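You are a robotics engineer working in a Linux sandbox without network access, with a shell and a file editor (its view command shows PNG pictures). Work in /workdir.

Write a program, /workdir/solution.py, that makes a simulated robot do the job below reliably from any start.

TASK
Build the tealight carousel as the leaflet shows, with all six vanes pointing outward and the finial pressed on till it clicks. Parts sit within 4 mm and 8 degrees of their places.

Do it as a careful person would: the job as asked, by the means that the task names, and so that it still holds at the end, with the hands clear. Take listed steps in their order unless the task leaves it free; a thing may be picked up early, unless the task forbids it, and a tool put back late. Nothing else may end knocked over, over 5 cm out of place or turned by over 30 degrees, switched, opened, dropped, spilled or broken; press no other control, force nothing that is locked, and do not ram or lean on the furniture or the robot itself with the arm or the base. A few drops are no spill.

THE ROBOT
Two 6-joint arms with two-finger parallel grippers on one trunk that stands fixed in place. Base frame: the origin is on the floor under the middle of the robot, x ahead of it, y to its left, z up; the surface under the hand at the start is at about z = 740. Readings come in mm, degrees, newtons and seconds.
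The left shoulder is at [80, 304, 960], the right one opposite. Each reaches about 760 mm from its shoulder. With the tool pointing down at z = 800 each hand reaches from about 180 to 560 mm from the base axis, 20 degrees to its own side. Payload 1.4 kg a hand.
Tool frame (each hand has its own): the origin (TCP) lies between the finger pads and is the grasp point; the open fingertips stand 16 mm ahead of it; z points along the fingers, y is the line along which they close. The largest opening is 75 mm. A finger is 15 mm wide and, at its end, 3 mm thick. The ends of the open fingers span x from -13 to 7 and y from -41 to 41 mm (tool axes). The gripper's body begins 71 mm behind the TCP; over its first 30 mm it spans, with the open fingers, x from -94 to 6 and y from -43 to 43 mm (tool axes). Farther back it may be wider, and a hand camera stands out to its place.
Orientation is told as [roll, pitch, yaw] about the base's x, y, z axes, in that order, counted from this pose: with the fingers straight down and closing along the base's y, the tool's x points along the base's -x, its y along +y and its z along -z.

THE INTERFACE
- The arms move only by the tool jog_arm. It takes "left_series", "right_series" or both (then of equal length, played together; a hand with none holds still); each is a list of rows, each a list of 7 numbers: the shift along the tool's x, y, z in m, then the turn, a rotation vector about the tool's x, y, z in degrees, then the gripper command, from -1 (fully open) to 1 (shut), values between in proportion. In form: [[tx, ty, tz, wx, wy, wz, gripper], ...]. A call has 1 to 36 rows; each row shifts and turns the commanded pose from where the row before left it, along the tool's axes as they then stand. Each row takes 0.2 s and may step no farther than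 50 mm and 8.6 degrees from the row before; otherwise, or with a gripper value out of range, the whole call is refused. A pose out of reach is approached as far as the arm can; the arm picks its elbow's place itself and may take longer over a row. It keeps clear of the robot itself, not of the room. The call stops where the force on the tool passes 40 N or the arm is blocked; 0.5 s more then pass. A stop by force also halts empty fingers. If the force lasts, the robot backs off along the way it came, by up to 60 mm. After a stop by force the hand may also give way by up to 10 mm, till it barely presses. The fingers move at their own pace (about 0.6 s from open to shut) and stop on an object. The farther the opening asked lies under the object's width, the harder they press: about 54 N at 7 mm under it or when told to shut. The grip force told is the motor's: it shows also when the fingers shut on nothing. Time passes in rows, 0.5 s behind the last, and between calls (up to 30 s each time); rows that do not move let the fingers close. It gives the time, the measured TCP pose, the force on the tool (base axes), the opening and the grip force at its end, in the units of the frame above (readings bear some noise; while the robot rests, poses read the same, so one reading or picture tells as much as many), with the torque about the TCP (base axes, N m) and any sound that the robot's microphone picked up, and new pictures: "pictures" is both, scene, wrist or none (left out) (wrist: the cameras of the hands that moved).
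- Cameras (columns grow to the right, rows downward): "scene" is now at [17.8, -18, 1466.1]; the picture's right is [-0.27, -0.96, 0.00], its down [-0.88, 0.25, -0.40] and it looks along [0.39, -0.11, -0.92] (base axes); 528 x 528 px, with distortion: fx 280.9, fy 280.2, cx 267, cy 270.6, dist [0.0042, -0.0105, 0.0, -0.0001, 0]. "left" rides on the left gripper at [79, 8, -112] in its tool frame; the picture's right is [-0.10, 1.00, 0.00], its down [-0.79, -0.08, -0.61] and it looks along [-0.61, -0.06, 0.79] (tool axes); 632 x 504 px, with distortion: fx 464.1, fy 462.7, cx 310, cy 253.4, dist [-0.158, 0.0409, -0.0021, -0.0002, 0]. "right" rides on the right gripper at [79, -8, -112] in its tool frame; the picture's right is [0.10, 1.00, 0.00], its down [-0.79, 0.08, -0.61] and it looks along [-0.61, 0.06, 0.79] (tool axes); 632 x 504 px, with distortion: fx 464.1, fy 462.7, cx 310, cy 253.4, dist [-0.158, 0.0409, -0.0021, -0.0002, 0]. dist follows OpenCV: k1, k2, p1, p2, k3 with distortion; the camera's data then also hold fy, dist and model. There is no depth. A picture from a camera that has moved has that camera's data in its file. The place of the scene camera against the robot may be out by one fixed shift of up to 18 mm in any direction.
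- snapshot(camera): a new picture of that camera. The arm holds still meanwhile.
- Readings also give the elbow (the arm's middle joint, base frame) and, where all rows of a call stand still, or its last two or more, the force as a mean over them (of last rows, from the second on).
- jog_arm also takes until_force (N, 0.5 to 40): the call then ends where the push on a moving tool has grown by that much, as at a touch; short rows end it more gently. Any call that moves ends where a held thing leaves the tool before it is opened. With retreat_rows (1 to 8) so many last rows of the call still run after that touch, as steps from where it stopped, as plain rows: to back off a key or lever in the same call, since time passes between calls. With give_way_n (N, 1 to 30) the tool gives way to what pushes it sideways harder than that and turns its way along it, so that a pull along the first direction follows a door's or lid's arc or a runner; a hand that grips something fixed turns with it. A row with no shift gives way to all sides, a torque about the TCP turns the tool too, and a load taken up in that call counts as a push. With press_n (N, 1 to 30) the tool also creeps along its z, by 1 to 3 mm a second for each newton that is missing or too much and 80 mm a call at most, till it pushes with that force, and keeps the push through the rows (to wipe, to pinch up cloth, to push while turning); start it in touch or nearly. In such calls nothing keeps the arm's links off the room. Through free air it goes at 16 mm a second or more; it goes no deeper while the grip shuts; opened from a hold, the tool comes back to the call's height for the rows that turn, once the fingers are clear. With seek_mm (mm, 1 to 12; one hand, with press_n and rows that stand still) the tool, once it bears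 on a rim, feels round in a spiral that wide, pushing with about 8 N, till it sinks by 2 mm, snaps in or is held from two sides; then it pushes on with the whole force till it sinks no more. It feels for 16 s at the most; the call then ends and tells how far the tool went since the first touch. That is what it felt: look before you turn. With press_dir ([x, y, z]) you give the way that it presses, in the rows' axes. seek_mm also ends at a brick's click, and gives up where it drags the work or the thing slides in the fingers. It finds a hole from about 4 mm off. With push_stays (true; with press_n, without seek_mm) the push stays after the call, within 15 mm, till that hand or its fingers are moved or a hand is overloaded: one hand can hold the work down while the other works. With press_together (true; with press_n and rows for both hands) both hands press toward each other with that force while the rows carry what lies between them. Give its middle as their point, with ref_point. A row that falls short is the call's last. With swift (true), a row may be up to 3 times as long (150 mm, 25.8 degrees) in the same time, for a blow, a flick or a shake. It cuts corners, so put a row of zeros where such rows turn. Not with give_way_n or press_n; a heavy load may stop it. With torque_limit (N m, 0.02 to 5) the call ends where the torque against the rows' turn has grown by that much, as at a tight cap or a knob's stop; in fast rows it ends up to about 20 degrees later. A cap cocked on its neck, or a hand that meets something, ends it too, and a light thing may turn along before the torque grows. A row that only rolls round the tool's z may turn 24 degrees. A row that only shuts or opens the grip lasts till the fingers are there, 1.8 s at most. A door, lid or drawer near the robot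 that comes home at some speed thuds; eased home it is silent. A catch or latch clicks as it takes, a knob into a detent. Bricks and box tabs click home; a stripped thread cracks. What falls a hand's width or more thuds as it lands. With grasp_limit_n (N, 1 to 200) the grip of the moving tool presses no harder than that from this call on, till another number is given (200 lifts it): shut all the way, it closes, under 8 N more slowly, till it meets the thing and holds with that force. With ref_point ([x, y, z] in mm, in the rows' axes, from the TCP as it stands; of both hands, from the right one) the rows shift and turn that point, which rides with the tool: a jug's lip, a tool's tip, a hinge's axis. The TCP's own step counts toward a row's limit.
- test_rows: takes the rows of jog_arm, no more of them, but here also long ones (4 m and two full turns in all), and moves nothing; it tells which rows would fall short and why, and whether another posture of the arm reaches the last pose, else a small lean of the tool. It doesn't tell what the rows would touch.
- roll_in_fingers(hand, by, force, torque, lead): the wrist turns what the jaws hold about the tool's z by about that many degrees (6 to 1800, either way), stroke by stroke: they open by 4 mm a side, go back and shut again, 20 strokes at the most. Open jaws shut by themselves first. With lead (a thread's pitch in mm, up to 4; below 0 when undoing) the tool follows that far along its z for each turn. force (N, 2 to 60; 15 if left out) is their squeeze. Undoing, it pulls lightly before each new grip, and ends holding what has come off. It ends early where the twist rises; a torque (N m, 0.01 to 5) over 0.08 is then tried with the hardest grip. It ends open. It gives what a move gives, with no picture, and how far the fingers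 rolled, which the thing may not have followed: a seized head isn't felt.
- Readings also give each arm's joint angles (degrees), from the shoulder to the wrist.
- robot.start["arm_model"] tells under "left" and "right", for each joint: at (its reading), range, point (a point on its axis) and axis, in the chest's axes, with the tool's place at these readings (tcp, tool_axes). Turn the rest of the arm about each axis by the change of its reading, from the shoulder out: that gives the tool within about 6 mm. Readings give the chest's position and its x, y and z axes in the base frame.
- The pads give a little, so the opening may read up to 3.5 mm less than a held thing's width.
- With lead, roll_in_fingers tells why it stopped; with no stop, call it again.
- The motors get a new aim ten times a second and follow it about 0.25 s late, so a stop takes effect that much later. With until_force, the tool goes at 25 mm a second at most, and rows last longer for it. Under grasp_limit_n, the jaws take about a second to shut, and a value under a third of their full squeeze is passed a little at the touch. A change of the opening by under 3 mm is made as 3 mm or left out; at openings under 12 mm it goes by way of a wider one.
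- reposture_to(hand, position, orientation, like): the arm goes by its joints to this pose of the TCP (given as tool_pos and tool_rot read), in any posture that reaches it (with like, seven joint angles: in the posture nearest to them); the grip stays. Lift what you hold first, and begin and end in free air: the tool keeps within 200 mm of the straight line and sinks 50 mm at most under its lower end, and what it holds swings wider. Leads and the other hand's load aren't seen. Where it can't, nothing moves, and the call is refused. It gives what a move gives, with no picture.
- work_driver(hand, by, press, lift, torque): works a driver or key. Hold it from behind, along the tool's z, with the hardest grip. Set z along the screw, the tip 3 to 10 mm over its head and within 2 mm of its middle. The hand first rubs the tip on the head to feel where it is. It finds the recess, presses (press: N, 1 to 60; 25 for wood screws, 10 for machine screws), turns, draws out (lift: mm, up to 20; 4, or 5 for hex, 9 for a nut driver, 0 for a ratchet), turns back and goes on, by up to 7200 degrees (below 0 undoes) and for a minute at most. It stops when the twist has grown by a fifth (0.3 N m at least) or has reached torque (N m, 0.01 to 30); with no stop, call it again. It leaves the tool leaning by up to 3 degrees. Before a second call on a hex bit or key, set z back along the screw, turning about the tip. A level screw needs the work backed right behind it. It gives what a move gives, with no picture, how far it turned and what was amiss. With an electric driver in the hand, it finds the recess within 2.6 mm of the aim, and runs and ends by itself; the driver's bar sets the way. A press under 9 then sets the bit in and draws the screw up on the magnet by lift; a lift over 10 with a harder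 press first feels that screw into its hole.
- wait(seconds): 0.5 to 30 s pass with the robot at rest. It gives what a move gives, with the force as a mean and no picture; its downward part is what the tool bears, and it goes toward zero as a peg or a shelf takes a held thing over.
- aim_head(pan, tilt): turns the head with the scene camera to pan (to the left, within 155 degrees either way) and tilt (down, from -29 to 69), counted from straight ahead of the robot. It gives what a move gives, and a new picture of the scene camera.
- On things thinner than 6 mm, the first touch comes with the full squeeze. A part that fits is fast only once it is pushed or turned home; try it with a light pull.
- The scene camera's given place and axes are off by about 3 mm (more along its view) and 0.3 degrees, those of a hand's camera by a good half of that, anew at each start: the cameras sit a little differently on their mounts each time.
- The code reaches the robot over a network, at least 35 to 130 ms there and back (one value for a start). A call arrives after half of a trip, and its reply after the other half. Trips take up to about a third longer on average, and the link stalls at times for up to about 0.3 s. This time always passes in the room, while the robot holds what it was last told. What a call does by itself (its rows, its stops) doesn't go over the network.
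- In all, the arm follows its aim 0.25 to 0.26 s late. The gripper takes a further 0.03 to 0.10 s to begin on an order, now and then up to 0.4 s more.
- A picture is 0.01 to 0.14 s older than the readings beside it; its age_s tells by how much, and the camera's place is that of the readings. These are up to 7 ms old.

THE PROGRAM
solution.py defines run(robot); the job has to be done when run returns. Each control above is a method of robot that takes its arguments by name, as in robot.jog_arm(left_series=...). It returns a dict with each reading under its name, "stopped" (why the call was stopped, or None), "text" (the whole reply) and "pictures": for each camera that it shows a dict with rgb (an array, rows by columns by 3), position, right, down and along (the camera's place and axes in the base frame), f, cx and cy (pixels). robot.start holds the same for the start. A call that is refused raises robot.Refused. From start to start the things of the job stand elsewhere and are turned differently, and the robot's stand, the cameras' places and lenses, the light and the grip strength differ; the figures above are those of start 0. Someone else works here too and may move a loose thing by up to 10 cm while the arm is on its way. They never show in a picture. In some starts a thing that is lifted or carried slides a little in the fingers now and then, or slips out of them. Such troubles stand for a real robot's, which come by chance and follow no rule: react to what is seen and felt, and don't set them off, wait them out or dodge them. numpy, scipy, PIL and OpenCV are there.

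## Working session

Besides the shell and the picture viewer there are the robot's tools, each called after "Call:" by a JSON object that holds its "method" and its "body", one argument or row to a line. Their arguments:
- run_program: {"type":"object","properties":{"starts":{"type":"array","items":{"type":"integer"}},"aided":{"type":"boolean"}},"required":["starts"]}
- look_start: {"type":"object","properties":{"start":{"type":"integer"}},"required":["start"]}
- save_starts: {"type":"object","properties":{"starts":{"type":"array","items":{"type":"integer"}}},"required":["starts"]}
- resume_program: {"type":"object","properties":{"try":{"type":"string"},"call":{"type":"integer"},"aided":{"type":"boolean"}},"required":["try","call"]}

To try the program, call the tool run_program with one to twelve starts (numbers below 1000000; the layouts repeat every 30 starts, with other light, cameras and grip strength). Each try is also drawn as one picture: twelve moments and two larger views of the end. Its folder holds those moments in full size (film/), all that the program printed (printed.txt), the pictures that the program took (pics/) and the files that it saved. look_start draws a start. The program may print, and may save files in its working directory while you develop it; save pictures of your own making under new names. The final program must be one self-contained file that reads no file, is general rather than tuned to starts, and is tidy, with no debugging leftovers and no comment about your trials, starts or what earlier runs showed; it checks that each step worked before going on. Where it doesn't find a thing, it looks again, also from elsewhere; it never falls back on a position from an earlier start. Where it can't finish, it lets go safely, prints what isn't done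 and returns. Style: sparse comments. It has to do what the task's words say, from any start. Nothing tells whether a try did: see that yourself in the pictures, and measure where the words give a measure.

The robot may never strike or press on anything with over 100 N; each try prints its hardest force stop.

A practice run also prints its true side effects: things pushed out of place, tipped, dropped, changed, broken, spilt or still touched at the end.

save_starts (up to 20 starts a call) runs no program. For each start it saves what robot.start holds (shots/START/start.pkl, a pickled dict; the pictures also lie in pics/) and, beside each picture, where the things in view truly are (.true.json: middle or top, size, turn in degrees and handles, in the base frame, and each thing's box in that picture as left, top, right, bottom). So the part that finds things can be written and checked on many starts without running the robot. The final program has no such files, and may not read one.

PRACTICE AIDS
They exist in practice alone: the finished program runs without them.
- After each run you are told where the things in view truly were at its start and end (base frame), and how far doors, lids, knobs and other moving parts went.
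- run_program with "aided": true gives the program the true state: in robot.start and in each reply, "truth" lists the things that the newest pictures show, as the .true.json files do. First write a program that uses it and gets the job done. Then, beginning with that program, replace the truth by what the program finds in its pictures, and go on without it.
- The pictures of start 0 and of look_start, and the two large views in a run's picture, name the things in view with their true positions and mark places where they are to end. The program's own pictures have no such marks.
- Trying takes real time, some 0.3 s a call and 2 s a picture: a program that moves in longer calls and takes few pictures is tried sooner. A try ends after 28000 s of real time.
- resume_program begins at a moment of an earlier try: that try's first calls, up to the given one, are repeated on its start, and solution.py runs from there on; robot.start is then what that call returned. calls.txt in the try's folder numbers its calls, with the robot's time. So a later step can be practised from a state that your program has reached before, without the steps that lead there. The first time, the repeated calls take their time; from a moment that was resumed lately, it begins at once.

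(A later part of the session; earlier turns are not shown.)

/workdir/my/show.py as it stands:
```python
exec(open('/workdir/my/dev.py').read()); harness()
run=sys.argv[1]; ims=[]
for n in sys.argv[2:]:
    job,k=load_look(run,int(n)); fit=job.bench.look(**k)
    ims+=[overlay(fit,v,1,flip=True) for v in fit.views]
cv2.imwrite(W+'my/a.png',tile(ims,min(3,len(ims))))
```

Call:
{"method": "run_program", "body": {
  "starts": [0,9,19,20],
  "aided": true
}}

```text
start 0: the program ran to its end; ended at 1131 s after 494 calls; force stops 0; side effects: none; picture: runs/017_start0/film.png
truly, at the start (base frame, mm): carousel base middle [479.0, -201.0, 763.0], turned -87.0 degrees; tree turntable middle [482.0, 130.0, 871.0], turned -87.0 degrees; tealight middle [330.0, -43.0, 757.0], turned -87.0 degrees; tealight middle [327.0, 28.0, 757.0], turned -87.0 degrees; tealight middle [402.0, -40.0, 757.0], turned -87.0 degrees; tealight middle [398.0, 32.0, 757.0], turned -87.0 degrees; turned post middle [328.0, 102.0, 836.0], turned -87.0 degrees; turned post middle [325.0, 161.0, 836.0], turned -87.0 degrees; top beam middle [617.0, -454.0, 765.0], turned -87.0 degrees; spoked hub middle [519.0, -4.0, 767.0], turned -77.0 degrees; fan vane middle [375.0, -387.0, 769.0], turned 3.0 degrees; fan vane middle [379.0, -467.0, 769.0], turned 3.0 degrees; fan vane middle [383.0, -546.0, 769.0], turned 3.0 degrees; fan vane middle [499.0, -380.0, 769.0], turned 3.0 degrees; fan vane middle [504.0, -460.0, 769.0], turned 3.0 degrees; fan vane middle [508.0, -540.0, 769.0], turned 3.0 degrees
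truly, at the end (base frame, mm): carousel base middle [479.0, -201.0, 763.0], turned -87.0 degrees; tree turntable middle [479.0, -201.0, 876.0], turned -89.0 degrees; tealight middle [542.0, -142.0, 779.0], turned -104.0 degrees; tealight middle [547.0, -254.0, 779.0], turned -83.0 degrees; tealight middle [409.0, -149.0, 779.0], turned -105.0 degrees; tealight middle [415.0, -261.0, 779.0], turned -114.0 degrees; turned post middle [475.0, -121.0, 841.0], turned -123.0 degrees; turned post middle [483.0, -281.0, 841.0], turned -143.0 degrees; top beam middle [479.0, -201.0, 917.0], turned -87.0 degrees; spoked hub middle [479.0, -201.0, 967.0], turned 158.0 degrees; fan vane middle [489.0, -273.0, 965.0], turned -82.0 degrees; fan vane middle [546.0, -229.0, 966.0], turned -22.0 degrees; fan vane middle [500.0, -380.0, 769.0], turned 3.0 degrees; fan vane middle [504.0, -460.0, 769.0], turned 3.0 degrees; fan vane middle [508.0, -540.0, 769.0], turned 3.0 degrees; finial middle [585.0, 75.0, 764.0], turned -87.0 degrees
TROUBLE 107 the tealight is not where it was
TROUBLE 372 the hub doesn't turn
TROUBLE 386 the hub doesn't turn
TROUBLE 452 the hub doesn't turn
TROUBLE 466 the hub doesn't turn
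TROUBLE 473 the hub doesn't turn
TROUBLE 480 the hub doesn't turn
TROUBLE 487 the hub doesn't turn
TROUBLE 494 the hub doesn't turn
FAILED vanes the hub doesn't turn

start 9: the program ran to its end; ended at 548 s after 240 calls; force stops 0; side effects: none; picture: runs/017_start9/film.png
truly, at the start (base frame, mm): carousel base middle [517.0, -187.0, 763.0], turned -89.0 degrees; tree turntable middle [533.0, 144.0, 871.0], turned -89.0 degrees; tealight middle [375.0, -23.0, 757.0], turned -89.0 degrees; tealight middle [374.0, 49.0, 757.0], turned -89.0 degrees; tealight middle [447.0, -22.0, 757.0], turned -89.0 degrees; tealight middle [446.0, 50.0, 757.0], turned -89.0 degrees; turned post middle [379.0, 122.0, 836.0], turned -89.0 degrees; turned post middle [378.0, 182.0, 836.0], turned -89.0 degrees; top beam middle [644.0, -445.0, 765.0], turned -89.0 degrees; spoked hub middle [565.0, 9.0, 767.0], turned -79.0 degrees; fan vane middle [405.0, -368.0, 769.0], turned 1.0 degrees; fan vane middle [406.0, -448.0, 769.0], turned 1.0 degrees; fan vane middle [407.0, -528.0, 769.0], turned 1.0 degrees; fan vane middle [530.0, -366.0, 769.0], turned 1.0 degrees; fan vane middle [531.0, -446.0, 769.0], turned 1.0 degrees; fan vane middle [532.0, -526.0, 769.0], turned 1.0 degrees
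truly, at the end (base frame, mm): carousel base middle [517.0, -187.0, 763.0], turned -89.0 degrees; tree turntable middle [517.0, -187.0, 876.0], turned -150.0 degrees; tealight middle [583.0, -130.0, 779.0], turned -110.0 degrees; tealight middle [584.0, -242.0, 779.0], turned -92.0 degrees; tealight middle [451.0, -130.0, 779.0], turned -92.0 degrees; tealight middle [451.0, -242.0, 779.0], turned -119.0 degrees; turned post middle [518.0, -267.0, 841.0], turned -142.0 degrees; turned post middle [378.0, 182.0, 836.0], turned -89.0 degrees; top beam middle [644.0, -445.0, 765.0], turned -89.0 degrees; spoked hub middle [565.0, 9.0, 767.0], turned -79.0 degrees; fan vane middle [406.0, -448.0, 769.0], turned 1.0 degrees; fan vane middle [407.0, -528.0, 769.0], turned 1.0 degrees; fan vane middle [530.0, -366.0, 769.0], turned 1.0 degrees; fan vane middle [531.0, -446.0, 769.0], turned 1.0 degrees; fan vane middle [532.0, -526.0, 769.0], turned 1.0 degrees; finial middle [634.0, 85.0, 764.0], turned -89.0 degrees
TROUBLE 177 the turntable doesn't go home
TROUBLE 233 the post is not where it was
TROUBLE 236 the left arm was stopped: out of reach
TROUBLE 237 the left arm was stopped: out of reach
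TROUBLE 238 the left arm was stopped: out of reach
TROUBLE 239 the left arm was stopped: out of reach
TROUBLE 240 the left arm was stopped: out of reach
FAILED posts the left arm was stopped: out of reach

start 19: the program ran to its end; ended at 1020 s after 472 calls; force stops 0; side effects: carousel yoke is still touched; picture: runs/017_start19/film.png
truly, at the start (base frame, mm): carousel base middle [470.0, -43.0, 763.0], turned -89.0 degrees; tree turntable middle [484.0, 288.0, 871.0], turned -89.0 degrees; tealight middle [327.0, 120.0, 757.0], turned -89.0 degrees; tealight middle [326.0, 192.0, 757.0], turned -89.0 degrees; tealight middle [399.0, 121.0, 757.0], turned -89.0 degrees; tealight middle [398.0, 193.0, 757.0], turned -89.0 degrees; turned post middle [329.0, 265.0, 836.0], turned -89.0 degrees; turned post middle [328.0, 325.0, 836.0], turned -89.0 degrees; top beam middle [600.0, -300.0, 765.0], turned -89.0 degrees; spoked hub middle [516.0, 153.0, 767.0], turned -79.0 degrees; fan vane middle [360.0, -225.0, 769.0], turned 1.0 degrees; fan vane middle [361.0, -305.0, 769.0], turned 1.0 degrees; fan vane middle [363.0, -385.0, 769.0], turned 1.0 degrees; fan vane middle [485.0, -223.0, 769.0], turned 1.0 degrees; fan vane middle [486.0, -303.0, 769.0], turned 1.0 degrees; fan vane middle [488.0, -382.0, 769.0], turned 1.0 degrees
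truly, at the end (base frame, mm): carousel base middle [471.0, -43.0, 763.0], turned -89.0 degrees; tree turntable middle [482.0, -32.0, 877.0], turned -134.0 degrees; tealight middle [536.0, 16.0, 779.0], turned -60.0 degrees; tealight middle [538.0, -97.0, 779.0], turned -129.0 degrees; tealight middle [404.0, 12.0, 779.0], turned -99.0 degrees; tealight middle [406.0, -101.0, 779.0], turned -120.0 degrees; turned post middle [469.0, 38.0, 841.0], turned -108.0 degrees; turned post middle [473.0, -123.0, 841.0], turned -132.0 degrees; top beam middle [475.0, -62.0, 982.0], turned -88.0 degrees; spoked hub middle [572.0, 167.0, 767.0], turned -80.0 degrees; fan vane middle [360.0, -225.0, 769.0], turned 1.0 degrees; fan vane middle [361.0, -305.0, 769.0], turned 1.0 degrees; fan vane middle [363.0, -385.0, 769.0], turned 1.0 degrees; fan vane middle [485.0, -222.0, 769.0], turned 1.0 degrees; fan vane middle [486.0, -302.0, 769.0], turned 1.0 degrees; fan vane middle [488.0, -382.0, 769.0], turned 1.0 degrees
TROUBLE 307 the beam doesn't go in
TROUBLE 314 the base is not where it was
TROUBLE 368 the beam doesn't go in
TROUBLE 420 the beam doesn't go in
TROUBLE 470 the beam doesn't go in
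TROUBLE 472 the right arm was stopped: out of reach
FAILED beam the right arm was stopped: out of reach

start 20: the program ran to its end; ended at 1137 s after 512 calls; force stops 0; side effects: none; picture: runs/017_start20/film.png
truly, at the start (base frame, mm): carousel base middle [411.0, -176.0, 763.0], turned -90.0 degrees; tree turntable middle [431.0, 154.0, 871.0], turned -90.0 degrees; tealight middle [271.0, -12.0, 757.0], turned -90.0 degrees; tealight middle [271.0, 60.0, 757.0], turned -90.0 degrees; tealight middle [343.0, -12.0, 757.0], turned -90.0 degrees; tealight middle [343.0, 60.0, 757.0], turned -90.0 degrees; turned post middle [276.0, 133.0, 836.0], turned -90.0 degrees; turned post middle [276.0, 193.0, 836.0], turned -90.0 degrees; top beam middle [537.0, -436.0, 765.0], turned -90.0 degrees; spoked hub middle [461.0, 19.0, 767.0], turned -80.0 degrees; fan vane middle [298.0, -357.0, 769.0], turned 0.0 degrees; fan vane middle [298.0, -437.0, 769.0], turned 0.0 degrees; fan vane middle [299.0, -517.0, 769.0], turned 0.0 degrees; fan vane middle [423.0, -356.0, 769.0], turned 0.0 degrees; fan vane middle [423.0, -436.0, 769.0], turned 0.0 degrees; fan vane middle [424.0, -516.0, 769.0], turned 0.0 degrees
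truly, at the end (base frame, mm): carousel base middle [412.0, -176.0, 763.0], turned -90.0 degrees; tree turntable middle [412.0, -176.0, 876.0], turned -151.0 degrees; tealight middle [478.0, -233.0, 779.0], turned -126.0 degrees; tealight middle [346.0, -121.0, 779.0], turned -96.0 degrees; tealight middle [344.0, -233.0, 779.0], turned -118.0 degrees; turned post middle [412.0, -96.0, 841.0], turned -119.0 degrees; turned post middle [412.0, -256.0, 841.0], turned -163.0 degrees; top beam middle [412.0, -176.0, 917.0], turned -90.0 degrees; spoked hub middle [412.0, -176.0, 967.0], turned 155.0 degrees; fan vane middle [419.0, -249.0, 965.0], turned -85.0 degrees; fan vane middle [478.0, -207.0, 966.0], turned -25.0 degrees; fan vane middle [299.0, -517.0, 769.0], turned 0.0 degrees; fan vane middle [423.0, -356.0, 769.0], turned 0.0 degrees; fan vane middle [423.0, -436.0, 769.0], turned 0.0 degrees; fan vane middle [424.0, -516.0, 769.0], turned 0.0 degrees; carousel board middle [401.0, -176.0, 753.0], turned -90.0 degrees
TROUBLE 279 the beam doesn't go in
TROUBLE 314 the beam doesn't go home
TROUBLE 477 the hub doesn't turn
TROUBLE 484 the hub doesn't turn
TROUBLE 491 the hub doesn't turn
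TROUBLE 498 the hub doesn't turn
TROUBLE 505 the hub doesn't turn
TROUBLE 512 the hub doesn't turn
FAILED vanes the hub doesn't turn
```

```bash
cd /workdir && grep -h -E "^STEP" runs/017_start0/out.txt; awk '/GRASP beam/{f=1} f' runs/017_start19/out.txt | cut -c1-170 | head -75
```

```text
STEP finding the parts 0 real 0 cpu 1
STEP tealights 10 real 28 cpu 12
STEP turntable 139 real 226 cpu 50
STEP posts 174 real 278 cpu 56
STEP beam 237 real 372 cpu 72
STEP hub 285 real 435 cpu 80
STEP vanes 319 real 483 cpu 87
 GRASP beam right 24.81 93.35 [232 t=514]
  look 236 r 594/828 d=2.8mm,2.2° beam1:0.58/243 1.2s
  look 238 r 494/684 d=1.2mm,0.2° vane8:0.59/203 0.7s
      reach [ 2.24  0.46 -0.56]
      reach [ 0.76 -0.37 -0.78]
  look 241 r 400/606 d=3.3mm,0.5° beam1:0.55/311 vane8:0.59/137 0.7s
      reach [-1.89  1.34 -2.14]
      reach [-0.47  0.41 -1.95]
      reach [ 0.95 -0.14 -1.82]
      reach [-0.93  0.84 -1.64]
  look 246 r 405/592 d=1.3mm,0.3° beam1:0.58/268 0.7s
    opening 27.0 
  look 249 r 337/415 d=1.4mm,0.1° held 0.49/237 [-0. -0.  0.  0.  0.  0.] beam1:0.49/237 0.8s
  look 255 r 252/316 d=5.1mm,2.4° l 155/232 d=2.3mm,2.0° held 0.58/485 [-0.2 -0.1 -0.2 -0.2 -0.4 -0.1] beam1:0.58/485 vane12:0.26/53 hub13:0.35/37 1.0s
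    hover off [  6.34  -8.22 100.31] tilt [-2.14  0.17] yaw 0.8 2 
      reach [-0.68  1.01  7.24]
      reach [-0.44  0.38  2.27]
      reach [ 0.65 -0.11  0.63]
  look 260 r 250/310 d=2.0mm,0.4° l 164/232 d=0.2mm,0.1° held 0.41/477 [-0. -0.  0.  0.  0.  0.] beam1:0.41/477 vane12:0.26/50 0.8s
    tap [-0.98  0.04 -3.5 ] [2.5 1.2 0. ] 
  look 263 r 267/310 d=0.7mm,0.1° l 157/216 d=0.1mm,0.1° held 0.41/479 [-0. -0.  0.  0.  0.  0.] beam1:0.41/479 vane12:0.27/45 0.8s
    seen off [-0.32 -0.51 81.24] tilt [ 0.19 -0.08] yaw -0.2 
    sink [-2.84 -1.8  81.24] [-0.4  0.   0.2] 
  look 266 r 298/362 d=0.8mm,0.2° l 165/212 d=0.1mm,0.0° held 0.38/491 [-0. -0.  0.  0.  0.  0.] beam1:0.38/491 vane12:0.27/44 0.9s
    tap [-27.8  -17.98  32.42] [0.8 1.4 5.9] 
  look 269 r 389/803 d=0.0mm,0.0° l 103/192 d=10.9mm,0.9° held 0.43/466 [-0. -0.  0.  0.  0.  0.] beam1:0.43/466 hub13:0.08/176 turntable14:0.24/356 1.7s
    seen off [-29.04 -16.59  71.35] tilt [8.52 4.38] yaw -2.5 
    tap [ 1.19  1.1  -1.07] [2.2 0.5 1. ] 
  look 272 r 396/546 d=1.4mm,0.6° l 153/186 d=10.1mm,1.9° held 0.46/489 [-0. -0.  0.  0.  0.  0.] beam1:0.46/489 hub13:0.41/64 1.2s
    seen off [ 4.04  0.19 38.38] tilt [ 1.   -0.15] yaw 2.6 
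    tap [0.08 0.45 0.82] [0.9 0.3 0. ] 
  look 275 r 368/525 d=0.7mm,0.2° l 154/184 d=0.2mm,0.1° held 0.33/487 [-0. -0.  0.  0.  0.  0.] beam1:0.33/487 turntable14:0.54/202 0.9s
    seen off [ 1.32  0.88 39.69] tilt [0.69 0.26] yaw -0.1 
    tap [ 0.72  0.73 -2.63] [-0.9 -0.3 -0.5] 
  look 278 r 365/515 d=0.2mm,0.1° l 157/184 d=0.1mm,0.1° held 0.33/473 [-0. -0.  0.  0.  0.  0.] beam1:0.33/473 hub13:0.26/31 turntable14:0.51/200 0.8s
    seen off [ 0.72  1.14 36.07] tilt [0.43 0.01] yaw -0.3 
    sink [ 1.32  0.54 30.77] [ 0.9 -1.  -0.3] 
    sink [-2.95 -1.89 29.37] [0.2 0.  1. ] 
    sink [-2.47 -2.28 29.47] [ 0.2 -0.3  0. ] 
  look 283 r 375/528 d=0.8mm,0.1° l 133/186 d=0.4mm,0.2° held 0.44/438 [-0. -0.  0.  0.  0.  0.] beam1:0.44/438 turntable14:0.38/210 1.0s
    tap [-12.42  -7.63  13.95] [2.  0.9 4. ] 
  look 286 r 381/598 d=0.9mm,0.2° l 123/188 d=0.2mm,0.1° held 0.34/437 [-0. -0.  0.  0.  0.  0.] beam1:0.34/437 turntable14:0.29/314 1.0s
    seen off [-12.41  -7.76  28.86] tilt [3.84 1.89] yaw 0.2 
    tap [-12.12  -8.94  14.21] [4.4 2.1 5.6] 
  look 289 r 370/613 d=0.6mm,0.1° l 120/189 d=0.1mm,0.0° held 0.45/460 [-0. -0.  0.  0.  0.  0.] beam1:0.45/460 turntable14:0.24/332 0.8s
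    seen off [-12.44  -9.21  28.83] tilt [3.82 2.27] yaw 0.3 
    tap [-11.54  -7.41  14.83] [5.1 3.5 5.7] 
  look 292 r 368/596 d=0.4mm,0.1° l 119/194 d=0.2mm,0.1° held 0.45/450 [-0. -0.  0.  0.  0.  0.] beam1:0.45/450 turntable14:0.24/332 0.8s
    seen off [-11.62  -8.42  28.67] tilt [3.83 2.25] yaw 0.4 
    tap [-10.46  -8.13  13.64] [5.3 2.3 4.7] 
  look 295 r 360/580 d=0.1mm,0.1° l 128/193 d=0.0mm,0.0° held 0.43/429 [-0. -0.  0.  0.  0.  0.] beam1:0.43/429 turntable14:0.25/306 0.8s
    seen off [-10.23  -8.04  27.68] tilt [3.88 2.32] yaw 0.5 
    tap [-10.04  -6.56  13.95] [4.6 2.7 4.8] 
  look 298 r 350/577 d=0.1mm,0.1° l 122/190 d=0.1mm,0.1° held 0.45/430 [-0. -0.  0.  0.  0.  0.] beam1:0.45/430 turntable14:0.22/299 0.8s
    seen off [-10.11  -6.68  27.85] tilt [4.03 2.45] yaw 0.2 
    tap [0.54 2.39 4.25] [2.5 0.6 2.5] 
  look 301 r 394/592 d=1.0mm,0.4° l 89/189 d=0.0mm,0.0° held 0.44/465 [-0. -0.  0.  0.  0.  0.] beam1:0.44/465 tealight6:0.28/40 turntable14:0.27/240 post15:0.45/56 0.9s
    seen off [-0.26  3.87 17.16] tilt [1.51 0.31] yaw 0.1 
    tap [0.53 2.98 3.45] [2.9 0.9 2.7] 
  look 304 r 373/585 d=0.4mm,0.1° l 129/180 d=8.5mm,1.5° held 0.35/466 [-0. -0.  0.  0.  0.  0.] beam1:0.35/466 tealight3:0.53/32 tealight6:0.25/36 turntable14:0.44/232 0
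    seen off [ 0.88  3.25 17.1 ] tilt [1.48 0.28] yaw -0.2 
    tap [-8.18 -5.64 13.31] [3.5 1.9 3.3] 
  look 307 r 345/566 d=0.4mm,0.2° l 103/184 d=0.2mm,0.1° held 0.42/446 [-0. -0.  0.  0.  0.  0.] beam1:0.42/446 turntable14:0.21/294 1.0s
    seen off [-8.25 -5.35 27.62] tilt [3.7  2.04] yaw 0.1 
 TROUBLE the beam doesn't go in [307 t=689]
  look 314 r 72/289 d=0.0mm,0.0° l 633/744 d=4.2mm,2.3° held 0.35/471 [-0. -0.  0.  0.  0.  0.] base0:0.31/166 beam1:0.35/471 post2:0.24/42 tealight5:0.21/62 1.9s
 TROUBLE the base is not where it was [314 t=706]
  look 318 r 232/261 d=2.8mm,0.8° l 333/396 d=5.9mm,0.6° held 0.43/468 [-0. -0.  0.  0.  0.  0.] beam1:0.43/468 1.3s
    hover off [  4.29  -4.1  110.35] tilt [-0.   -1.06] yaw 0.3 2 
      reach [ 1.37 -0.88  2.43]
      reach [-0.24  1.14 -0.97]
      reach [-0.26 -0.78 -0.07]
  look 323 r 259/318 d=2.2mm,0.2° l 301/406 d=0.2mm,0.1° held 0.36/495 [-0. -0.  0.  0.  0.  0.] beam1:0.36/495 turntable14:0.49/150 0.9s
    tap [ 0.11  0.34 -4.28] [ 2.5  0.5 -0.2] 
  look 326 r 285/338 d=1.1mm,0.2° l 346/404 d=0.2mm,0.1° held 0.49/454 [-0. -0.  0.  0.  0.  0.] beam1:0.49/454 0.9s
```

```bash
cd /workdir && python3 my/show.py 017_start19 236 241 263 269
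```

```text
(no output)
```

View /workdir/my/a.png

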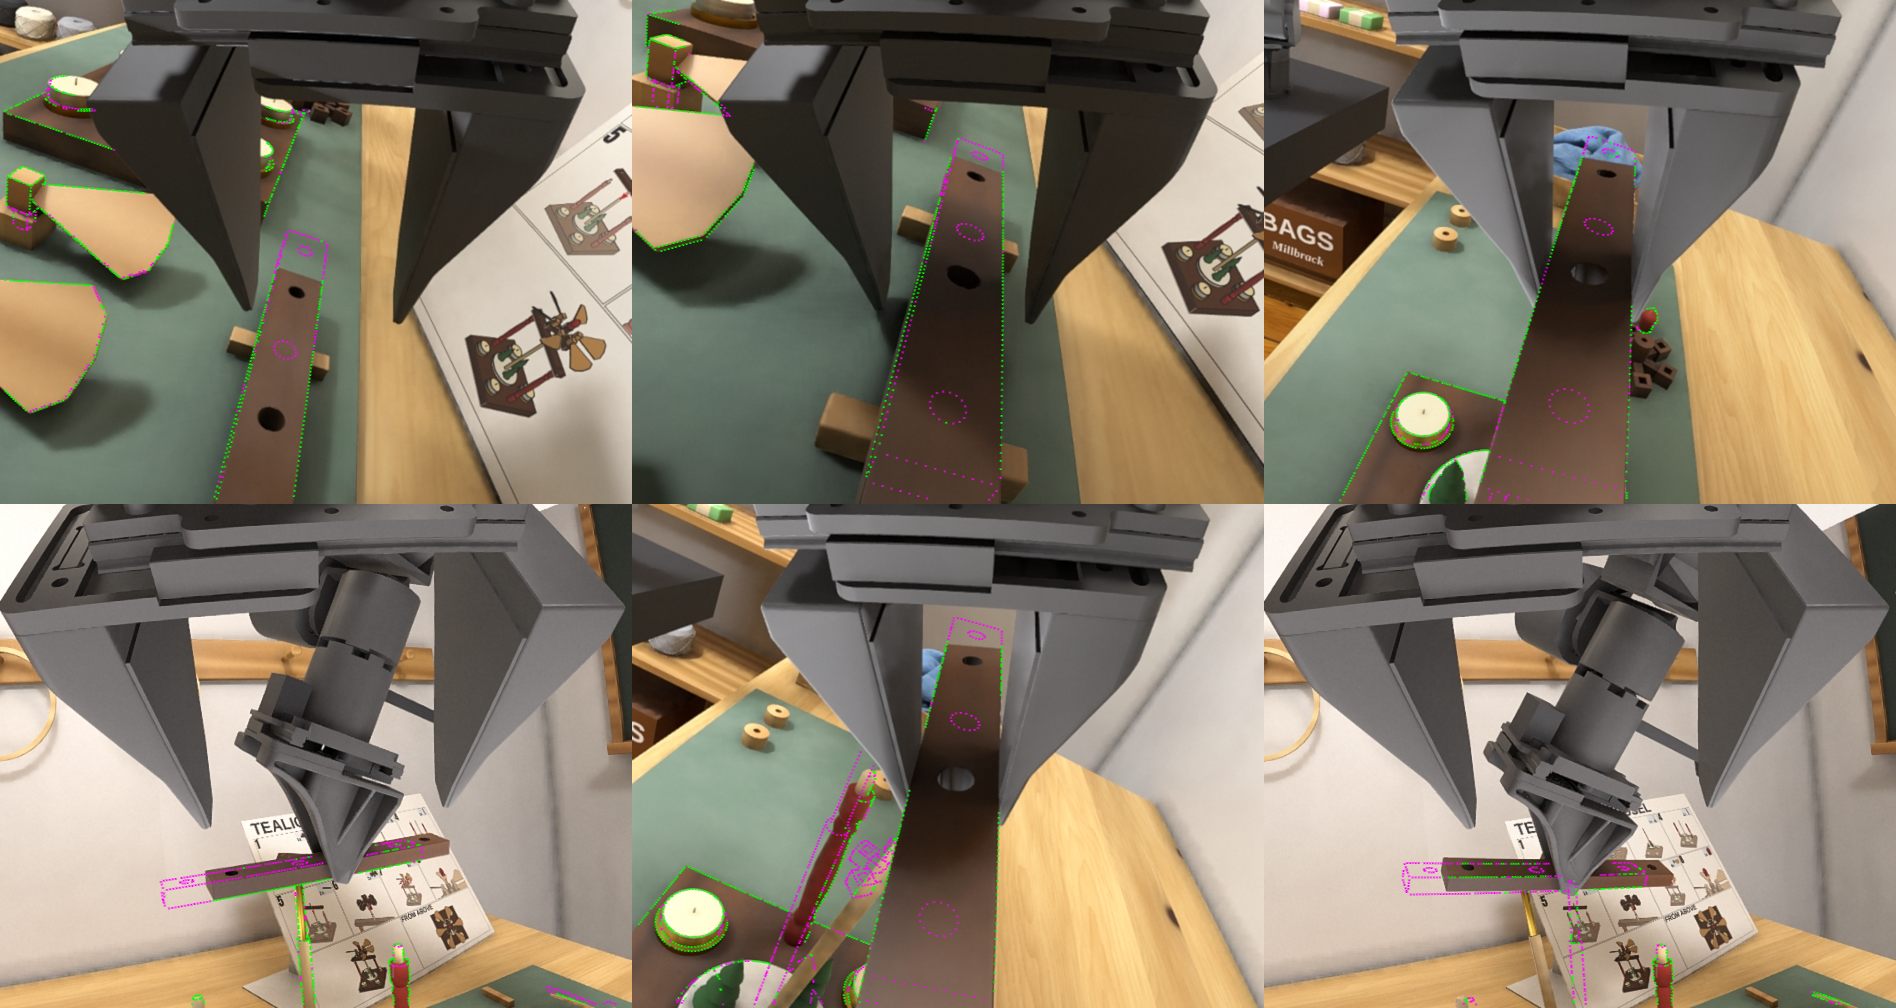

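```bash
cd /workdir && grep -h -E "found (beam|turntable|post)" runs/01[67]_*/out.txt; awk '/GRASP beam/{f=1} f' runs/017_start20/out.txt | cut -c1-150 | grep -v reach | head -52
```

```text
      found beam [ 602. -275.] [  0.8  173.     0.82   0.75]
      found post [336. 255.] [ 0.9  59.    0.84  1.  ]
      found turntable [488. 287.] [  0.95 265.     0.67   0.92]
      found post [332. 323.] [  0.85 114.     0.77   1.  ]
      found beam [ 553. -409.] [  0.87 105.     0.81   1.  ]
      found post [269. 136.] [ 0.93 58.    0.86  1.  ]
      found turntable [431. 154.] [  0.91 404.     0.67   1.  ]
      found post [277. 189.] [ 0.92 88.    0.64  1.  ]
      found beam [ 587. -374.] [  0.75 150.     0.86   1.  ]
      found post [322. 185.] [ 0.92 87.    0.87  1.  ]
      found turntable [479. 209.] [  0.98 322.     0.64   1.  ]
      found post [327. 245.] [  0.9  124.     0.78   1.  ]
      found post [393. 116.] [ 0.91 65.    0.84  0.58]
      found post [425. 238.] [ 0.55 56.    0.91  0.57]
      found beam [ 642. -462.] [  0.88 165.     0.78   0.86]
      found turntable [533. 145.] [  0.84 323.     0.62   1.  ]
      found post [325.  98.] [  0.92 150.     0.85   1.  ]
      found post [322. 157.] [  0.87 149.     0.86   1.  ]
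      found beam [ 624. -459.] [  0.74 158.     0.8    0.76]
      found turntable [482. 132.] [  0.93 337.     0.6    0.95]
      found beam [ 602. -275.] [  0.8  173.     0.82   0.75]
      found post [336. 255.] [ 0.9  59.    0.84  1.  ]
      found turntable [488. 287.] [  0.95 263.     0.67   0.93]
      found post [333. 323.] [  0.81 115.     0.76   1.  ]
      found beam [ 544. -412.] [  0.87 105.     0.81   1.  ]
      found post [270. 138.] [ 0.88 57.    0.87  1.  ]
      found turntable [432. 155.] [  0.9  403.     0.67   1.  ]
      found post [278. 188.] [ 0.92 91.    0.63  1.  ]
      found post [392. 117.] [ 0.91 65.    0.84  0.58]
      found post [422. 237.] [ 0.56 59.    0.9   0.56]
      found beam [ 638. -469.] [  0.94 161.     0.79   0.86]
      found turntable [532. 145.] [  0.97 154.     0.64   0.77]
 GRASP beam right 15.0 -90.1 [227 t=526]
  look 231 r 355/387 d=6.9mm,2.1° 0.4s
  look 233 r 374/411 d=0.8mm,0.3° 0.2s
  look 236 r 287/350 d=0.7mm,0.1° 0.2s
    opening 26.8 
  look 239 r 201/206 d=0.8mm,0.1° held 0.85/180 [-0.1  0.1  0.4  0.1 -0.1 -0.2] 0.2s
  look 243 r 672/853 d=6.6mm,2.2° l 310/363 d=1.2mm,0.2° held 0.85/348 [-0.2  0.   0.1 -0.1 -0.1  0.2] 0.8s
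    hover off [  0.47   6.4  108.07] tilt [ 0.33 -1.98] yaw -179.6 2 
  look 246 r 660/819 d=0.7mm,0.1° l 313/362 d=0.1mm,0.1° held 0.81/352 [-0.  0. -0.  0.  0.  0.] tealight7:0.56/71 0.4s
    tap [ 0.53 -0.48 -7.24] [1.6 0.3 0.6] 
  look 249 r 653/825 d=0.5mm,0.1° l 293/349 d=0.1mm,0.1° held 0.86/362 [-0.  -0.  -0.1 -0.   0.1 -0. ] tealight7:0.56/75 0.4s
    seen off [ 0.33 -0.1  76.53] tilt [-0.43 -0.25] yaw -179.9 
    sink [ 0.16 -0.03 70.31] [1.2 1.4 0. ] 
    sink [ 0.59 -0.04 61.81] [ 0.1 -0.1  0.5] 
    sink [ 0.77 -0.75 53.92] [-0.6  0.4  0.7] 
    sink [ 0.57 -0.45 44.3 ] [-0.4  0.1 -1.6] 
  look 255 r 688/865 d=0.4mm,0.1° l 270/316 d=0.1mm,0.1° held 0.85/364 [ 0.2 -0.  -0.2 -0.1  0.1  0. ] 0.5s
    tap [-5.91 -1.84 -1.36] [2.2 0.6 1.7] 
  look 258 r 743/948 d=0.1mm,0.2° l 267/319 d=0.2mm,0.1° held 0.83/341 [ 0.1 -0.1 -0.2 -0.2  0.1 -0. ] tealight7:0.57/83 0.4s
    seen off [-5.37 -1.88 37.67] tilt [0.87 0.32] yaw 180.0 
    tap [-2.69  0.5  -1.86] [1.3 0.6 1.6] 
  look 261 r 699/905 d=0.3mm,0.1° l 231/299 d=0.2mm,0.1° held 0.82/343 [-0.  -0.  -0.1 -0.2  0.1 -0. ] 0.3s
    seen off [-2.44  0.1  37.26] tilt [0.33 0.03] yaw 179.7 
    tap [-4.9  -0.81 -1.75] [2.6 0.2 1.6] 
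  look 264 r 750/943 d=0.4mm,0.1° l 264/314 d=0.3mm,0.1° held 0.86/341 [ 0.1 -0.  -0.  -0.1  0.   0. ] tealight7:0.58/83 0.4s
    seen off [-4.49 -1.2  37.47] tilt [0.9  0.38] yaw -180.0 
    tap [-2.44  0.64 -1.37] [3.3 0.6 2.2] 
  look 267 r 680/898 d=0.4mm,0.2° l 257/310 d=0.2mm,0.1° held 0.88/339 [ 0.  -0.  -0.  -0.2  0.  -0. ] 0.3s
    seen off [-2.44  1.18 37.57] tilt [0.48 0.3 ] yaw 179.5 
    tap [-0.89  0.39 -1.57] [ 2.5 -0.1  0.3] 
  look 270 r 665/895 d=0.2mm,0.0° l 236/312 d=0.0mm,0.0° held 0.90/343 [-0.  -0.  -0.1 -0.1  0.   0. ] turntable14:0.57/266 0.3s
    seen off [-0.75  0.78 37.43] tilt [0.46 0.23] yaw 179.9 
    tap [ 0.68  0.18 -1.77] [2.4 0.1 2. ] 
  look 273 r 652/895 d=0.1mm,0.1° l 243/312 d=0.1mm,0.0° held 0.91/338 [-0.  -0.   0.  -0.1  0.   0. ] turntable14:0.54/259 0.3s
    seen off [ 0.72  0.41 37.38] tilt [0.21 0.31] yaw 179.8 
    tap [-1.83  0.67 -1.45] [2.5 0.6 0.5] 
  look 276 r 686/910 d=0.3mm,0.1° l 279/321 d=0.3mm,0.1° held 0.89/351 [-0.  -0.  -0.1 -0.   0.1  0. ] 0.3s
    seen off [-1.8  -0.08 37.41] tilt [0.51 0.33] yaw -180.0 
    tap [-0.6  -0.03 -1.72] [ 0.3 -0.6  0. ] 
  look 279 r 682/909 d=0.3mm,0.0° l 271/319 d=0.1mm,0.0° held 0.88/335 [-0.1  0.   0.1 -0.  -0.1  0. ] 0.3s
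    seen off [-0.7   0.55 37.41] tilt [0.73 0.32] yaw 179.7 
 TROUBLE the beam doesn't go in [279 t=626]
  look 285 r 689/867 d=0.7mm,0.2° l 307/360 d=0.3mm,0.1° held 0.82/343 [-0.1  0.1  0.5  0.3 -0.3  0.1] tealight7:0.57/68 0.5s
    hover off [ -0.39   1.49 110.13] tilt [0.22 0.44] yaw 179.7 2 
  look 290 r 678/852 d=0.8mm,0.2° l 287/347 d=0.2mm,0.0° held 0.76/361 [ 0.   0.1  0.1  0.2 -0.1  0. ] 0.4s
    tap [ 0.31 -0.12 -7.35] [-1.   0.1 -2.4] 
  look 293 r 653/835 d=0.4mm,0.1° l 270/334 d=0.2mm,0.0° held 0.67/360 [-0.2  0.2 -0.   0.3  0.2 -0. ] tealight7:0.58/78 0.4s
    seen off [ 0.01  0.12 76.09] tilt [ 0.05 -0.35] yaw 179.8 
    sink [-0.33 -0.84 68.29] [-0.2  0.5  0.1] 
    sink [-0.71 -1.03 61.09] [ 0.7 -0.3  1.3] 
    sink [ 0.51 -0.94 52.38] [-0.4  0.2  0.6] 
    sink [ 0.09 -0.44 44.79] [-2.5 -0.1 -2.4] 
```

```bash
cd /workdir && awk '/GRASP turntable/{f=1} f' runs/017_start9/out.txt | cut -c1-190 | grep -v "  reach" | sed -n '1,32p;56,75p'
```

```text
 GRASP turntable right 50.0 50.59 [148 t=336]
  look 152 r 265/340 d=4.8mm,1.2° post3:0.17/71 0.2s
  look 154 r 207/225 d=1.5mm,0.3° 0.2s
  look 157 r 209/210 d=1.2mm,0.1° 0.2s
    opening 7.8 
  look 160 r 0/0 d=0.0mm,0.0° held 0.99/122 [ 0.1 -0.1  0.4 -0.2 -0.   0.2] 0.1s
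  look 164 r 29/127 d=9.4mm,5.5° l 958/1200 d=3.2mm,2.2° held 0.52/580 [-0.2  0.   0.1  0.1  0.3  0. ] vane13:0.49/39 beam15:0.42/185 turntable16:0.52/580 1.6s
    hover off [ 1.78 -4.47 36.41] tilt [-0.55  4.94] yaw -122.2 2 
  look 167 r 48/151 d=12.1mm,4.3° l 784/963 d=0.1mm,0.1° held 0.65/607 [5.5 0.  8.4 1.1 3.7 0.9] beam15:0.59/155 0.9s
    tap [-3.92 -0.54 -0.67] [-0.3 -0.8  0.7] 
  look 170 r 85/143 d=5.5mm,5.4° l 732/948 d=0.2mm,0.2° held 0.58/588 [-0.3  0.1 -0.4  0.1 -2.9  0.2] tealight4:0.57/112 turntable16:0.58/588 0.9s
    seen off [-5.06  2.18 14.34] tilt [ 1.37 -3.15] yaw -119.4 
    tap [-0.53  0.69 -4.39] [1.9 1.1 0.3] 
  look 173 r 146/198 d=1.5mm,1.5° l 548/979 d=0.4mm,0.1° held 0.80/584 [-0.9  0.1 -0.6  0.1 -1.8 -0. ] base0:0.40/391 tealight4:0.30/114 tealight5:0.42/77 tealight6:0.50/62 0.9s
    seen off [ 0.25 -1.55  9.32] tilt [-0.38  1.27] yaw -120.2 
    sink [-0.17 -2.43  1.15] [ 2.2 -0.2  0.7] 
    sink [-0.46 -1.61  0.15] [-0.4  0.8  2.7] 
  look 177 r 196/251 d=1.3mm,0.9° l 774/1008 d=0.4mm,0.0° held 0.83/560 [-0.9 -0.1 -0.6  0.1 -0.7  0.3] tealight6:0.59/80 0.4s
    sunk off [-0.42 -3.69  0.6 ] tilt [-0.16  1.05] yaw -119.5 
 TROUBLE the turntable doesn't go home [177 t=407]
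  look 184 r 12/12 d=2.2mm,0.7° l 1010/1236 d=0.4mm,0.0° held 0.61/541 [ 0.1  0.1 -0.2  0.  -0.2 -0.1] 0.5s
    hover off [-0.88  0.6  44.04] tilt [-0.    0.97] yaw -120.0 2 
  look 189 r 90/91 d=0.3mm,0.5° l 767/964 d=0.1mm,0.1° held 0.82/586 [-0.2 -0.1 -0.1 -0.   0.6 -0.1] 0.4s
    tap [-0.38 -0.68 -5.07] [-0.3  0.5 -0.4] 
  look 192 r 152/189 d=0.9mm,0.1° l 735/951 d=0.3mm,0.1° held 0.84/580 [-0.4 -0.1 -0.3 -0.  -0.1  0.1] 0.4s
    seen off [-0.55 -1.59  8.96] tilt [ 0.04 -0.07] yaw -119.7 
    sink [ 0.   -1.27  0.66] [-0.3  0.4  0.3] 
  look 195 r 192/250 d=0.5mm,0.0° l 779/998 d=0.1mm,0.0° held 0.84/575 [-0.2 -0.  -0.3 -0.   0.   0. ] tealight6:0.58/78 0.4s
    sunk off [-0.02 -1.59  0.76] tilt [ 0.07 -0.06] yaw -119.8 
  look 199 r 325/354 d=2.2mm,0.6° l 1240/1496 d=0.1mm,0.0° 0.5s
 END off [ 0.17 -0.85 -0.31] tilt [-0.03 -0.37] yaw -120.1 (np.float64(0.8984263233190272), np.int64(699)) [199 t=455]
STEP posts 199 real 324 cpu 58
  text 237 left hand out of reach, approached as far as the arm can: row 1 (row 1: the arm would meet the robot's body; short by 5.0 mm and 1.0 degrees)
 TROUBLE the left arm was stopped: out of reach [237 t=545]
  text 238 left hand out of reach, approached as far as the arm can: row 1 (row 1: the arm would meet the robot's body; short by 4.0 mm and 1.0 degrees)
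 TROUBLE the left arm was stopped: out of reach [238 t=546]
  text 239 left hand out of reach, approached as far as the arm can: row 1 (row 1: the arm would meet the robot's body; short by 4.0 mm and 1.0 degrees)
 TROUBLE the left arm was stopped: out of reach [239 t=547]
  text 240 left hand out of reach, approached as far as the arm can: row 1 (row 1: the arm would meet the robot's body; short by 4.0 mm and 1.0 degrees)
 TROUBLE the left arm was stopped: out of reach [240 t=548]
FAILED posts the left arm was stopped: out of reach
```

```bash
cd /workdir && python3 my/show.py 017_start9 164 170 177; grep -A6 "post is not where" runs/017_start9/out.txt | cut -c1-200
```

```text
 TROUBLE the post is not where it was [233 t=537]
  text 236 left hand out of reach, approached as far as the arm can: row 6 (row 6: the arm would meet the robot's body; short by 8.0 mm and 1.0 degrees)
 TROUBLE the left arm was stopped: out of reach [236 t=544]
  text 237 left hand out of reach, approached as far as the arm can: row 1 (row 1: the arm would meet the robot's body; short by 5.0 mm and 1.0 degrees)
 TROUBLE the left arm was stopped: out of reach [237 t=545]
  text 238 left hand out of reach, approached as far as the arm can: row 1 (row 1: the arm would meet the robot's body; short by 4.0 mm and 1.0 degrees)
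 TROUBLE the left arm was stopped: out of reach [238 t=546]
```

View /workdir/my/a.png

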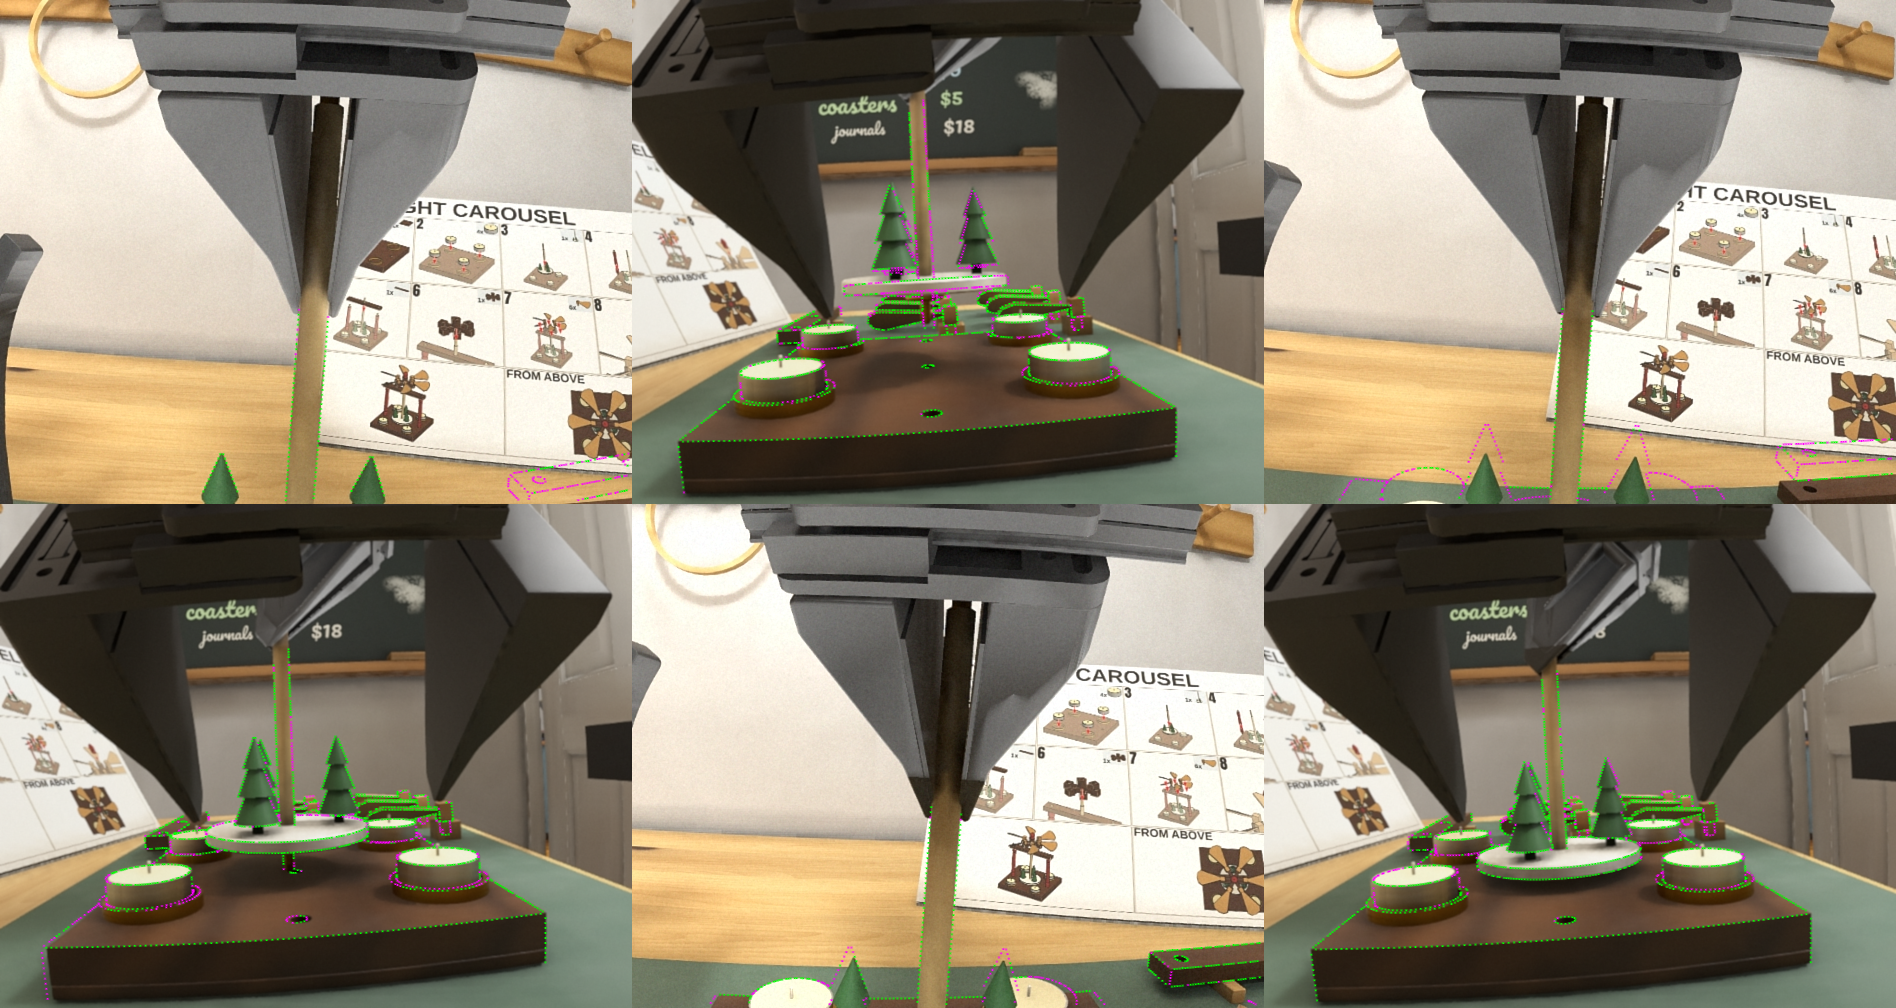

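```bash
cd /workdir && cat > my/taps.py <<'EOF'
import sys,re,glob
for f in sorted(sum([glob.glob(f'/workdir/runs/{a}*/out.txt') for a in sys.argv[1:]],[])):
    row=[];n=r=0
    for l in open(f):
        w=l.split()
        if not w: continue
        if w[0]=='GRASP': name=f'{w[1][:3]}{w[2][0]}{float(w[3]):.0f}'; n=r=0
        if w[0]=='tap': n+=1
        if w[0]=='END': row.append(f'{name}:{n}')
        if w[0]=='TROUBLE': row.append('!')
    print(f.split('/')[-2],' '.join(row))
EOF
python3 my/taps.py 017 014 012; grep -h -E "HUB|TROUBLE the hub" runs/017_start0/out.txt | head -12; awk '/STEP posts/{f=1} f' runs/017_start0/out.txt | grep -E "tap|seen|sink|sunk|END|GRASP" | cut -c1-100 | head -64
```

```text
012_start0 tear10:1 tear15:1 tear10:1 tear10:1 turr50:3 posr20:1 posr30:1
012_start1 turr50:1 posr20:1 posr30:1
014_start1 turr45:1 posr20:1 posr30:1 bear18:8 hubr30:1 vanr25:1 vanr25:1
014_start2 turr45:1 posr15:2 posr25:1 bear20:3 hubr25:1 vanr25:1 vanr25:1
017_start0 tear10:1 tear15:1 tear10:1 ! tear10:1 turr45:1 posr25:1 posr20:1 bear22:3 hubr30:1 vanr30:1 ! ! vanr30:1 ! ! ! ! ! !
017_start19 tear25:1 teal25:1 teal15:1 teal10:1 turl30:2 posl35:1 posl15:1 ! ! ! ! ! !
017_start20 tear10:1 tear10:1 tear10:1 tear10:1 turr40:1 posr25:1 posr15:2 ! ! bear15:15 hubr30:1 vanr15:1 vanr15:1 ! ! ! ! ! !
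017_start9 tear15:4 tear20:1 tear15:1 tear10:1 ! turr50:3 posr25:1 ! ! ! ! ! !
 HUB -59.69 -7.64 
 HUB -7.64 -6.44 
 HUB -6.44 -6.6 
 TROUBLE the hub doesn't turn [372 t=864]
 HUB -6.6 -5.2 
 HUB -5.2 -5.31 
 TROUBLE the hub doesn't turn [386 t=892]
 HUB -5.31 -4.12 
 HUB -4.12 -3.92 
 HUB -63.65 -10.95 
 HUB -10.95 -6.66 
 HUB -6.66 -6.96 
 GRASP post right 25.0 59.64 [174 t=414]
    tap [-0.24 -0.38 -3.46] [1.7 0.  0.3] 
    seen off [-0.14 -0.   10.68] tilt [-0.04  0.17] yaw -59.9 
    sink [-0.06 -0.6   3.49] [ 0.9  0.2 -0.2] 
    sink [-0.06 -0.5   0.99] [-1.4 -0.2  0.9] 
    sunk off [-0.19  0.04  0.76] tilt [-0.06  0.14] yaw -59.9 
 END off [-0.49  0.25  0.6 ] tilt [0.15 0.09] yaw -60.0 (np.float64(0.9126984126984127), np.int64(37
 GRASP post right 20.0 59.05 [205 t=492]
    tap [ 0.06  0.57 -3.47] [-1.3 -0.8 -0.4] 
    seen off [-0.14  0.64 10.18] tilt [ 0.07 -0.12] yaw -39.8 
    sink [0.07 0.6  2.61] [-1.2 -0.2 -0.2] 
    sink [0.26 0.8  1.3 ] [-0.4  0.5  0.8] 
    sink [0.2  1.19 1.21] [-0.5 -0.1  0.4] 
    sunk off [0.08 0.54 1.14] tilt [-0.19 -0.18] yaw -39.7 
 END off [-0.02  0.38  0.12] tilt [-0.01  0.12] yaw -40.0 (np.float64(0.8929440389294404), np.int64(
 GRASP beam right 22.27 -88.8 [237 t=564]
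    tap [ 0.17  0.41 -4.86] [ 2.2  0.  -0.5] 
    seen off [ 0.16  0.13 79.02] tilt [ 0.35 -0.  ] yaw 180.0 
    sink [ 1.25 -0.3  69.89] [-0.4  0.6 -1.4] 
    sink [ 0.35  0.01 61.13] [ 0.4 -0.8 -0.7] 
    sink [ 0.77 -0.18 52.7 ] [ 0.5 -0.5 -0.1] 
    sink [ 1.3   0.1  46.41] [ 0.3 -0.7 -0.4] 
    tap [ 0.91 -1.43 -5.45] [-0.6  0.5 -1.2] 
    seen off [ 0.67 -0.67 33.54] tilt [0.31 0.34] yaw 180.0 
    sink [ 1.64 -1.07 25.18] [1.5 0.7 0.5] 
    sink [ 0.54 -1.22 19.58] [-0.1  0.2  0.2] 
    tap [ 0.53 -0.57 -4.6 ] [-0.1 -0.3  0.1] 
    seen off [ 0.64 -1.83  9.22] tilt [0.12 0.15] yaw 179.8 
    sink [ 0.87 -1.2   1.8 ] [-0.9 -0.5 -1.2] 
    sink [ 1.78 -1.05  0.92] [-1.1 -0.4 -1. ] 
    sunk off [ 1.74 -1.7   0.76] tilt [-0.35  0.1 ] yaw 179.8 
 END off [ 0.57 -1.09 -2.27] tilt [1.71 0.56] yaw 179.8 (np.float64(0.9331550802139037), np.int64(37
 GRASP hub right 30.0 32.85 [285 t=659]
    tap [-0.2   0.28 -4.28] [ 1.1  0.4 -0.2] 
    seen off [ 0.11 -0.08 41.2 ] tilt [-0.08  0.12] yaw -90.1 
    sink [ 0.34 -1.4  31.4 ] [3.3 0.2 1.7] 
    sink [ 0.36 -0.92 23.38] [5.5 1.6 2. ] 
    sink [ 0.59 -0.67 14.18] [5.9 0.8 2.1] 
    sink [ 0.08 -1.08  5.9 ] [1.9 0.6 1.7] 
    sink [ 0.08 -3.02 -0.37] [3.1 0.1 1.4] 
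    sunk off [-0.19 -0.71 -0.31] tilt [0.43 0.88] yaw -90.4 
 END off [-0.33  0.99 -0.12] tilt [0.12 0.22] yaw -90.0 (np.float64(0.9158273381294963), np.int64(13
 GRASP vane right 30.0 2.52 [319 t=740]
    tap [ 0.47 -0.4  -3.62] [2.1 0.2 0.6] 
    seen off [ 0.32  0.03 10.73] tilt [-0.29  0.09] yaw 0.2 
    sink [ 0.26 -0.37  4.63] [3.3 0.5 0.9] 
    sink [ 1.08 -0.19 -0.97] [ 1.3  1.1 -0.1] 
    sunk off [-0.04  0.08  0.06] tilt [-1.95  0.45] yaw 0.3 
 END off [ 0.48  0.06 -0.08] tilt [2.89 0.69] yaw -0.1 (np.float64(0.8775510204081632), np.int64(294
 GRASP vane right 30.0 1.83 [400 t=921]
    tap [-0.01  0.8  -3.79] [ 1.1 -1.1  0.1] 
    seen off [-0.02  0.07 10.97] tilt [-0.94 -0.39] yaw 0.1 
    sink [0.49 0.19 6.03] [-1.3 -0.8  0.2] 
    sink [ 0.07  0.17 -0.18] [-0.6  0.  -0.6] 
    sunk off [-0.12  0.41 -0.01] tilt [-0.44  0.05] yaw 0.2 
 END off [ 0.09 -0.11  0.12] tilt [2.88 0.38] yaw -0.0 (np.float64(0.8613569321533924), np.int64(339
```

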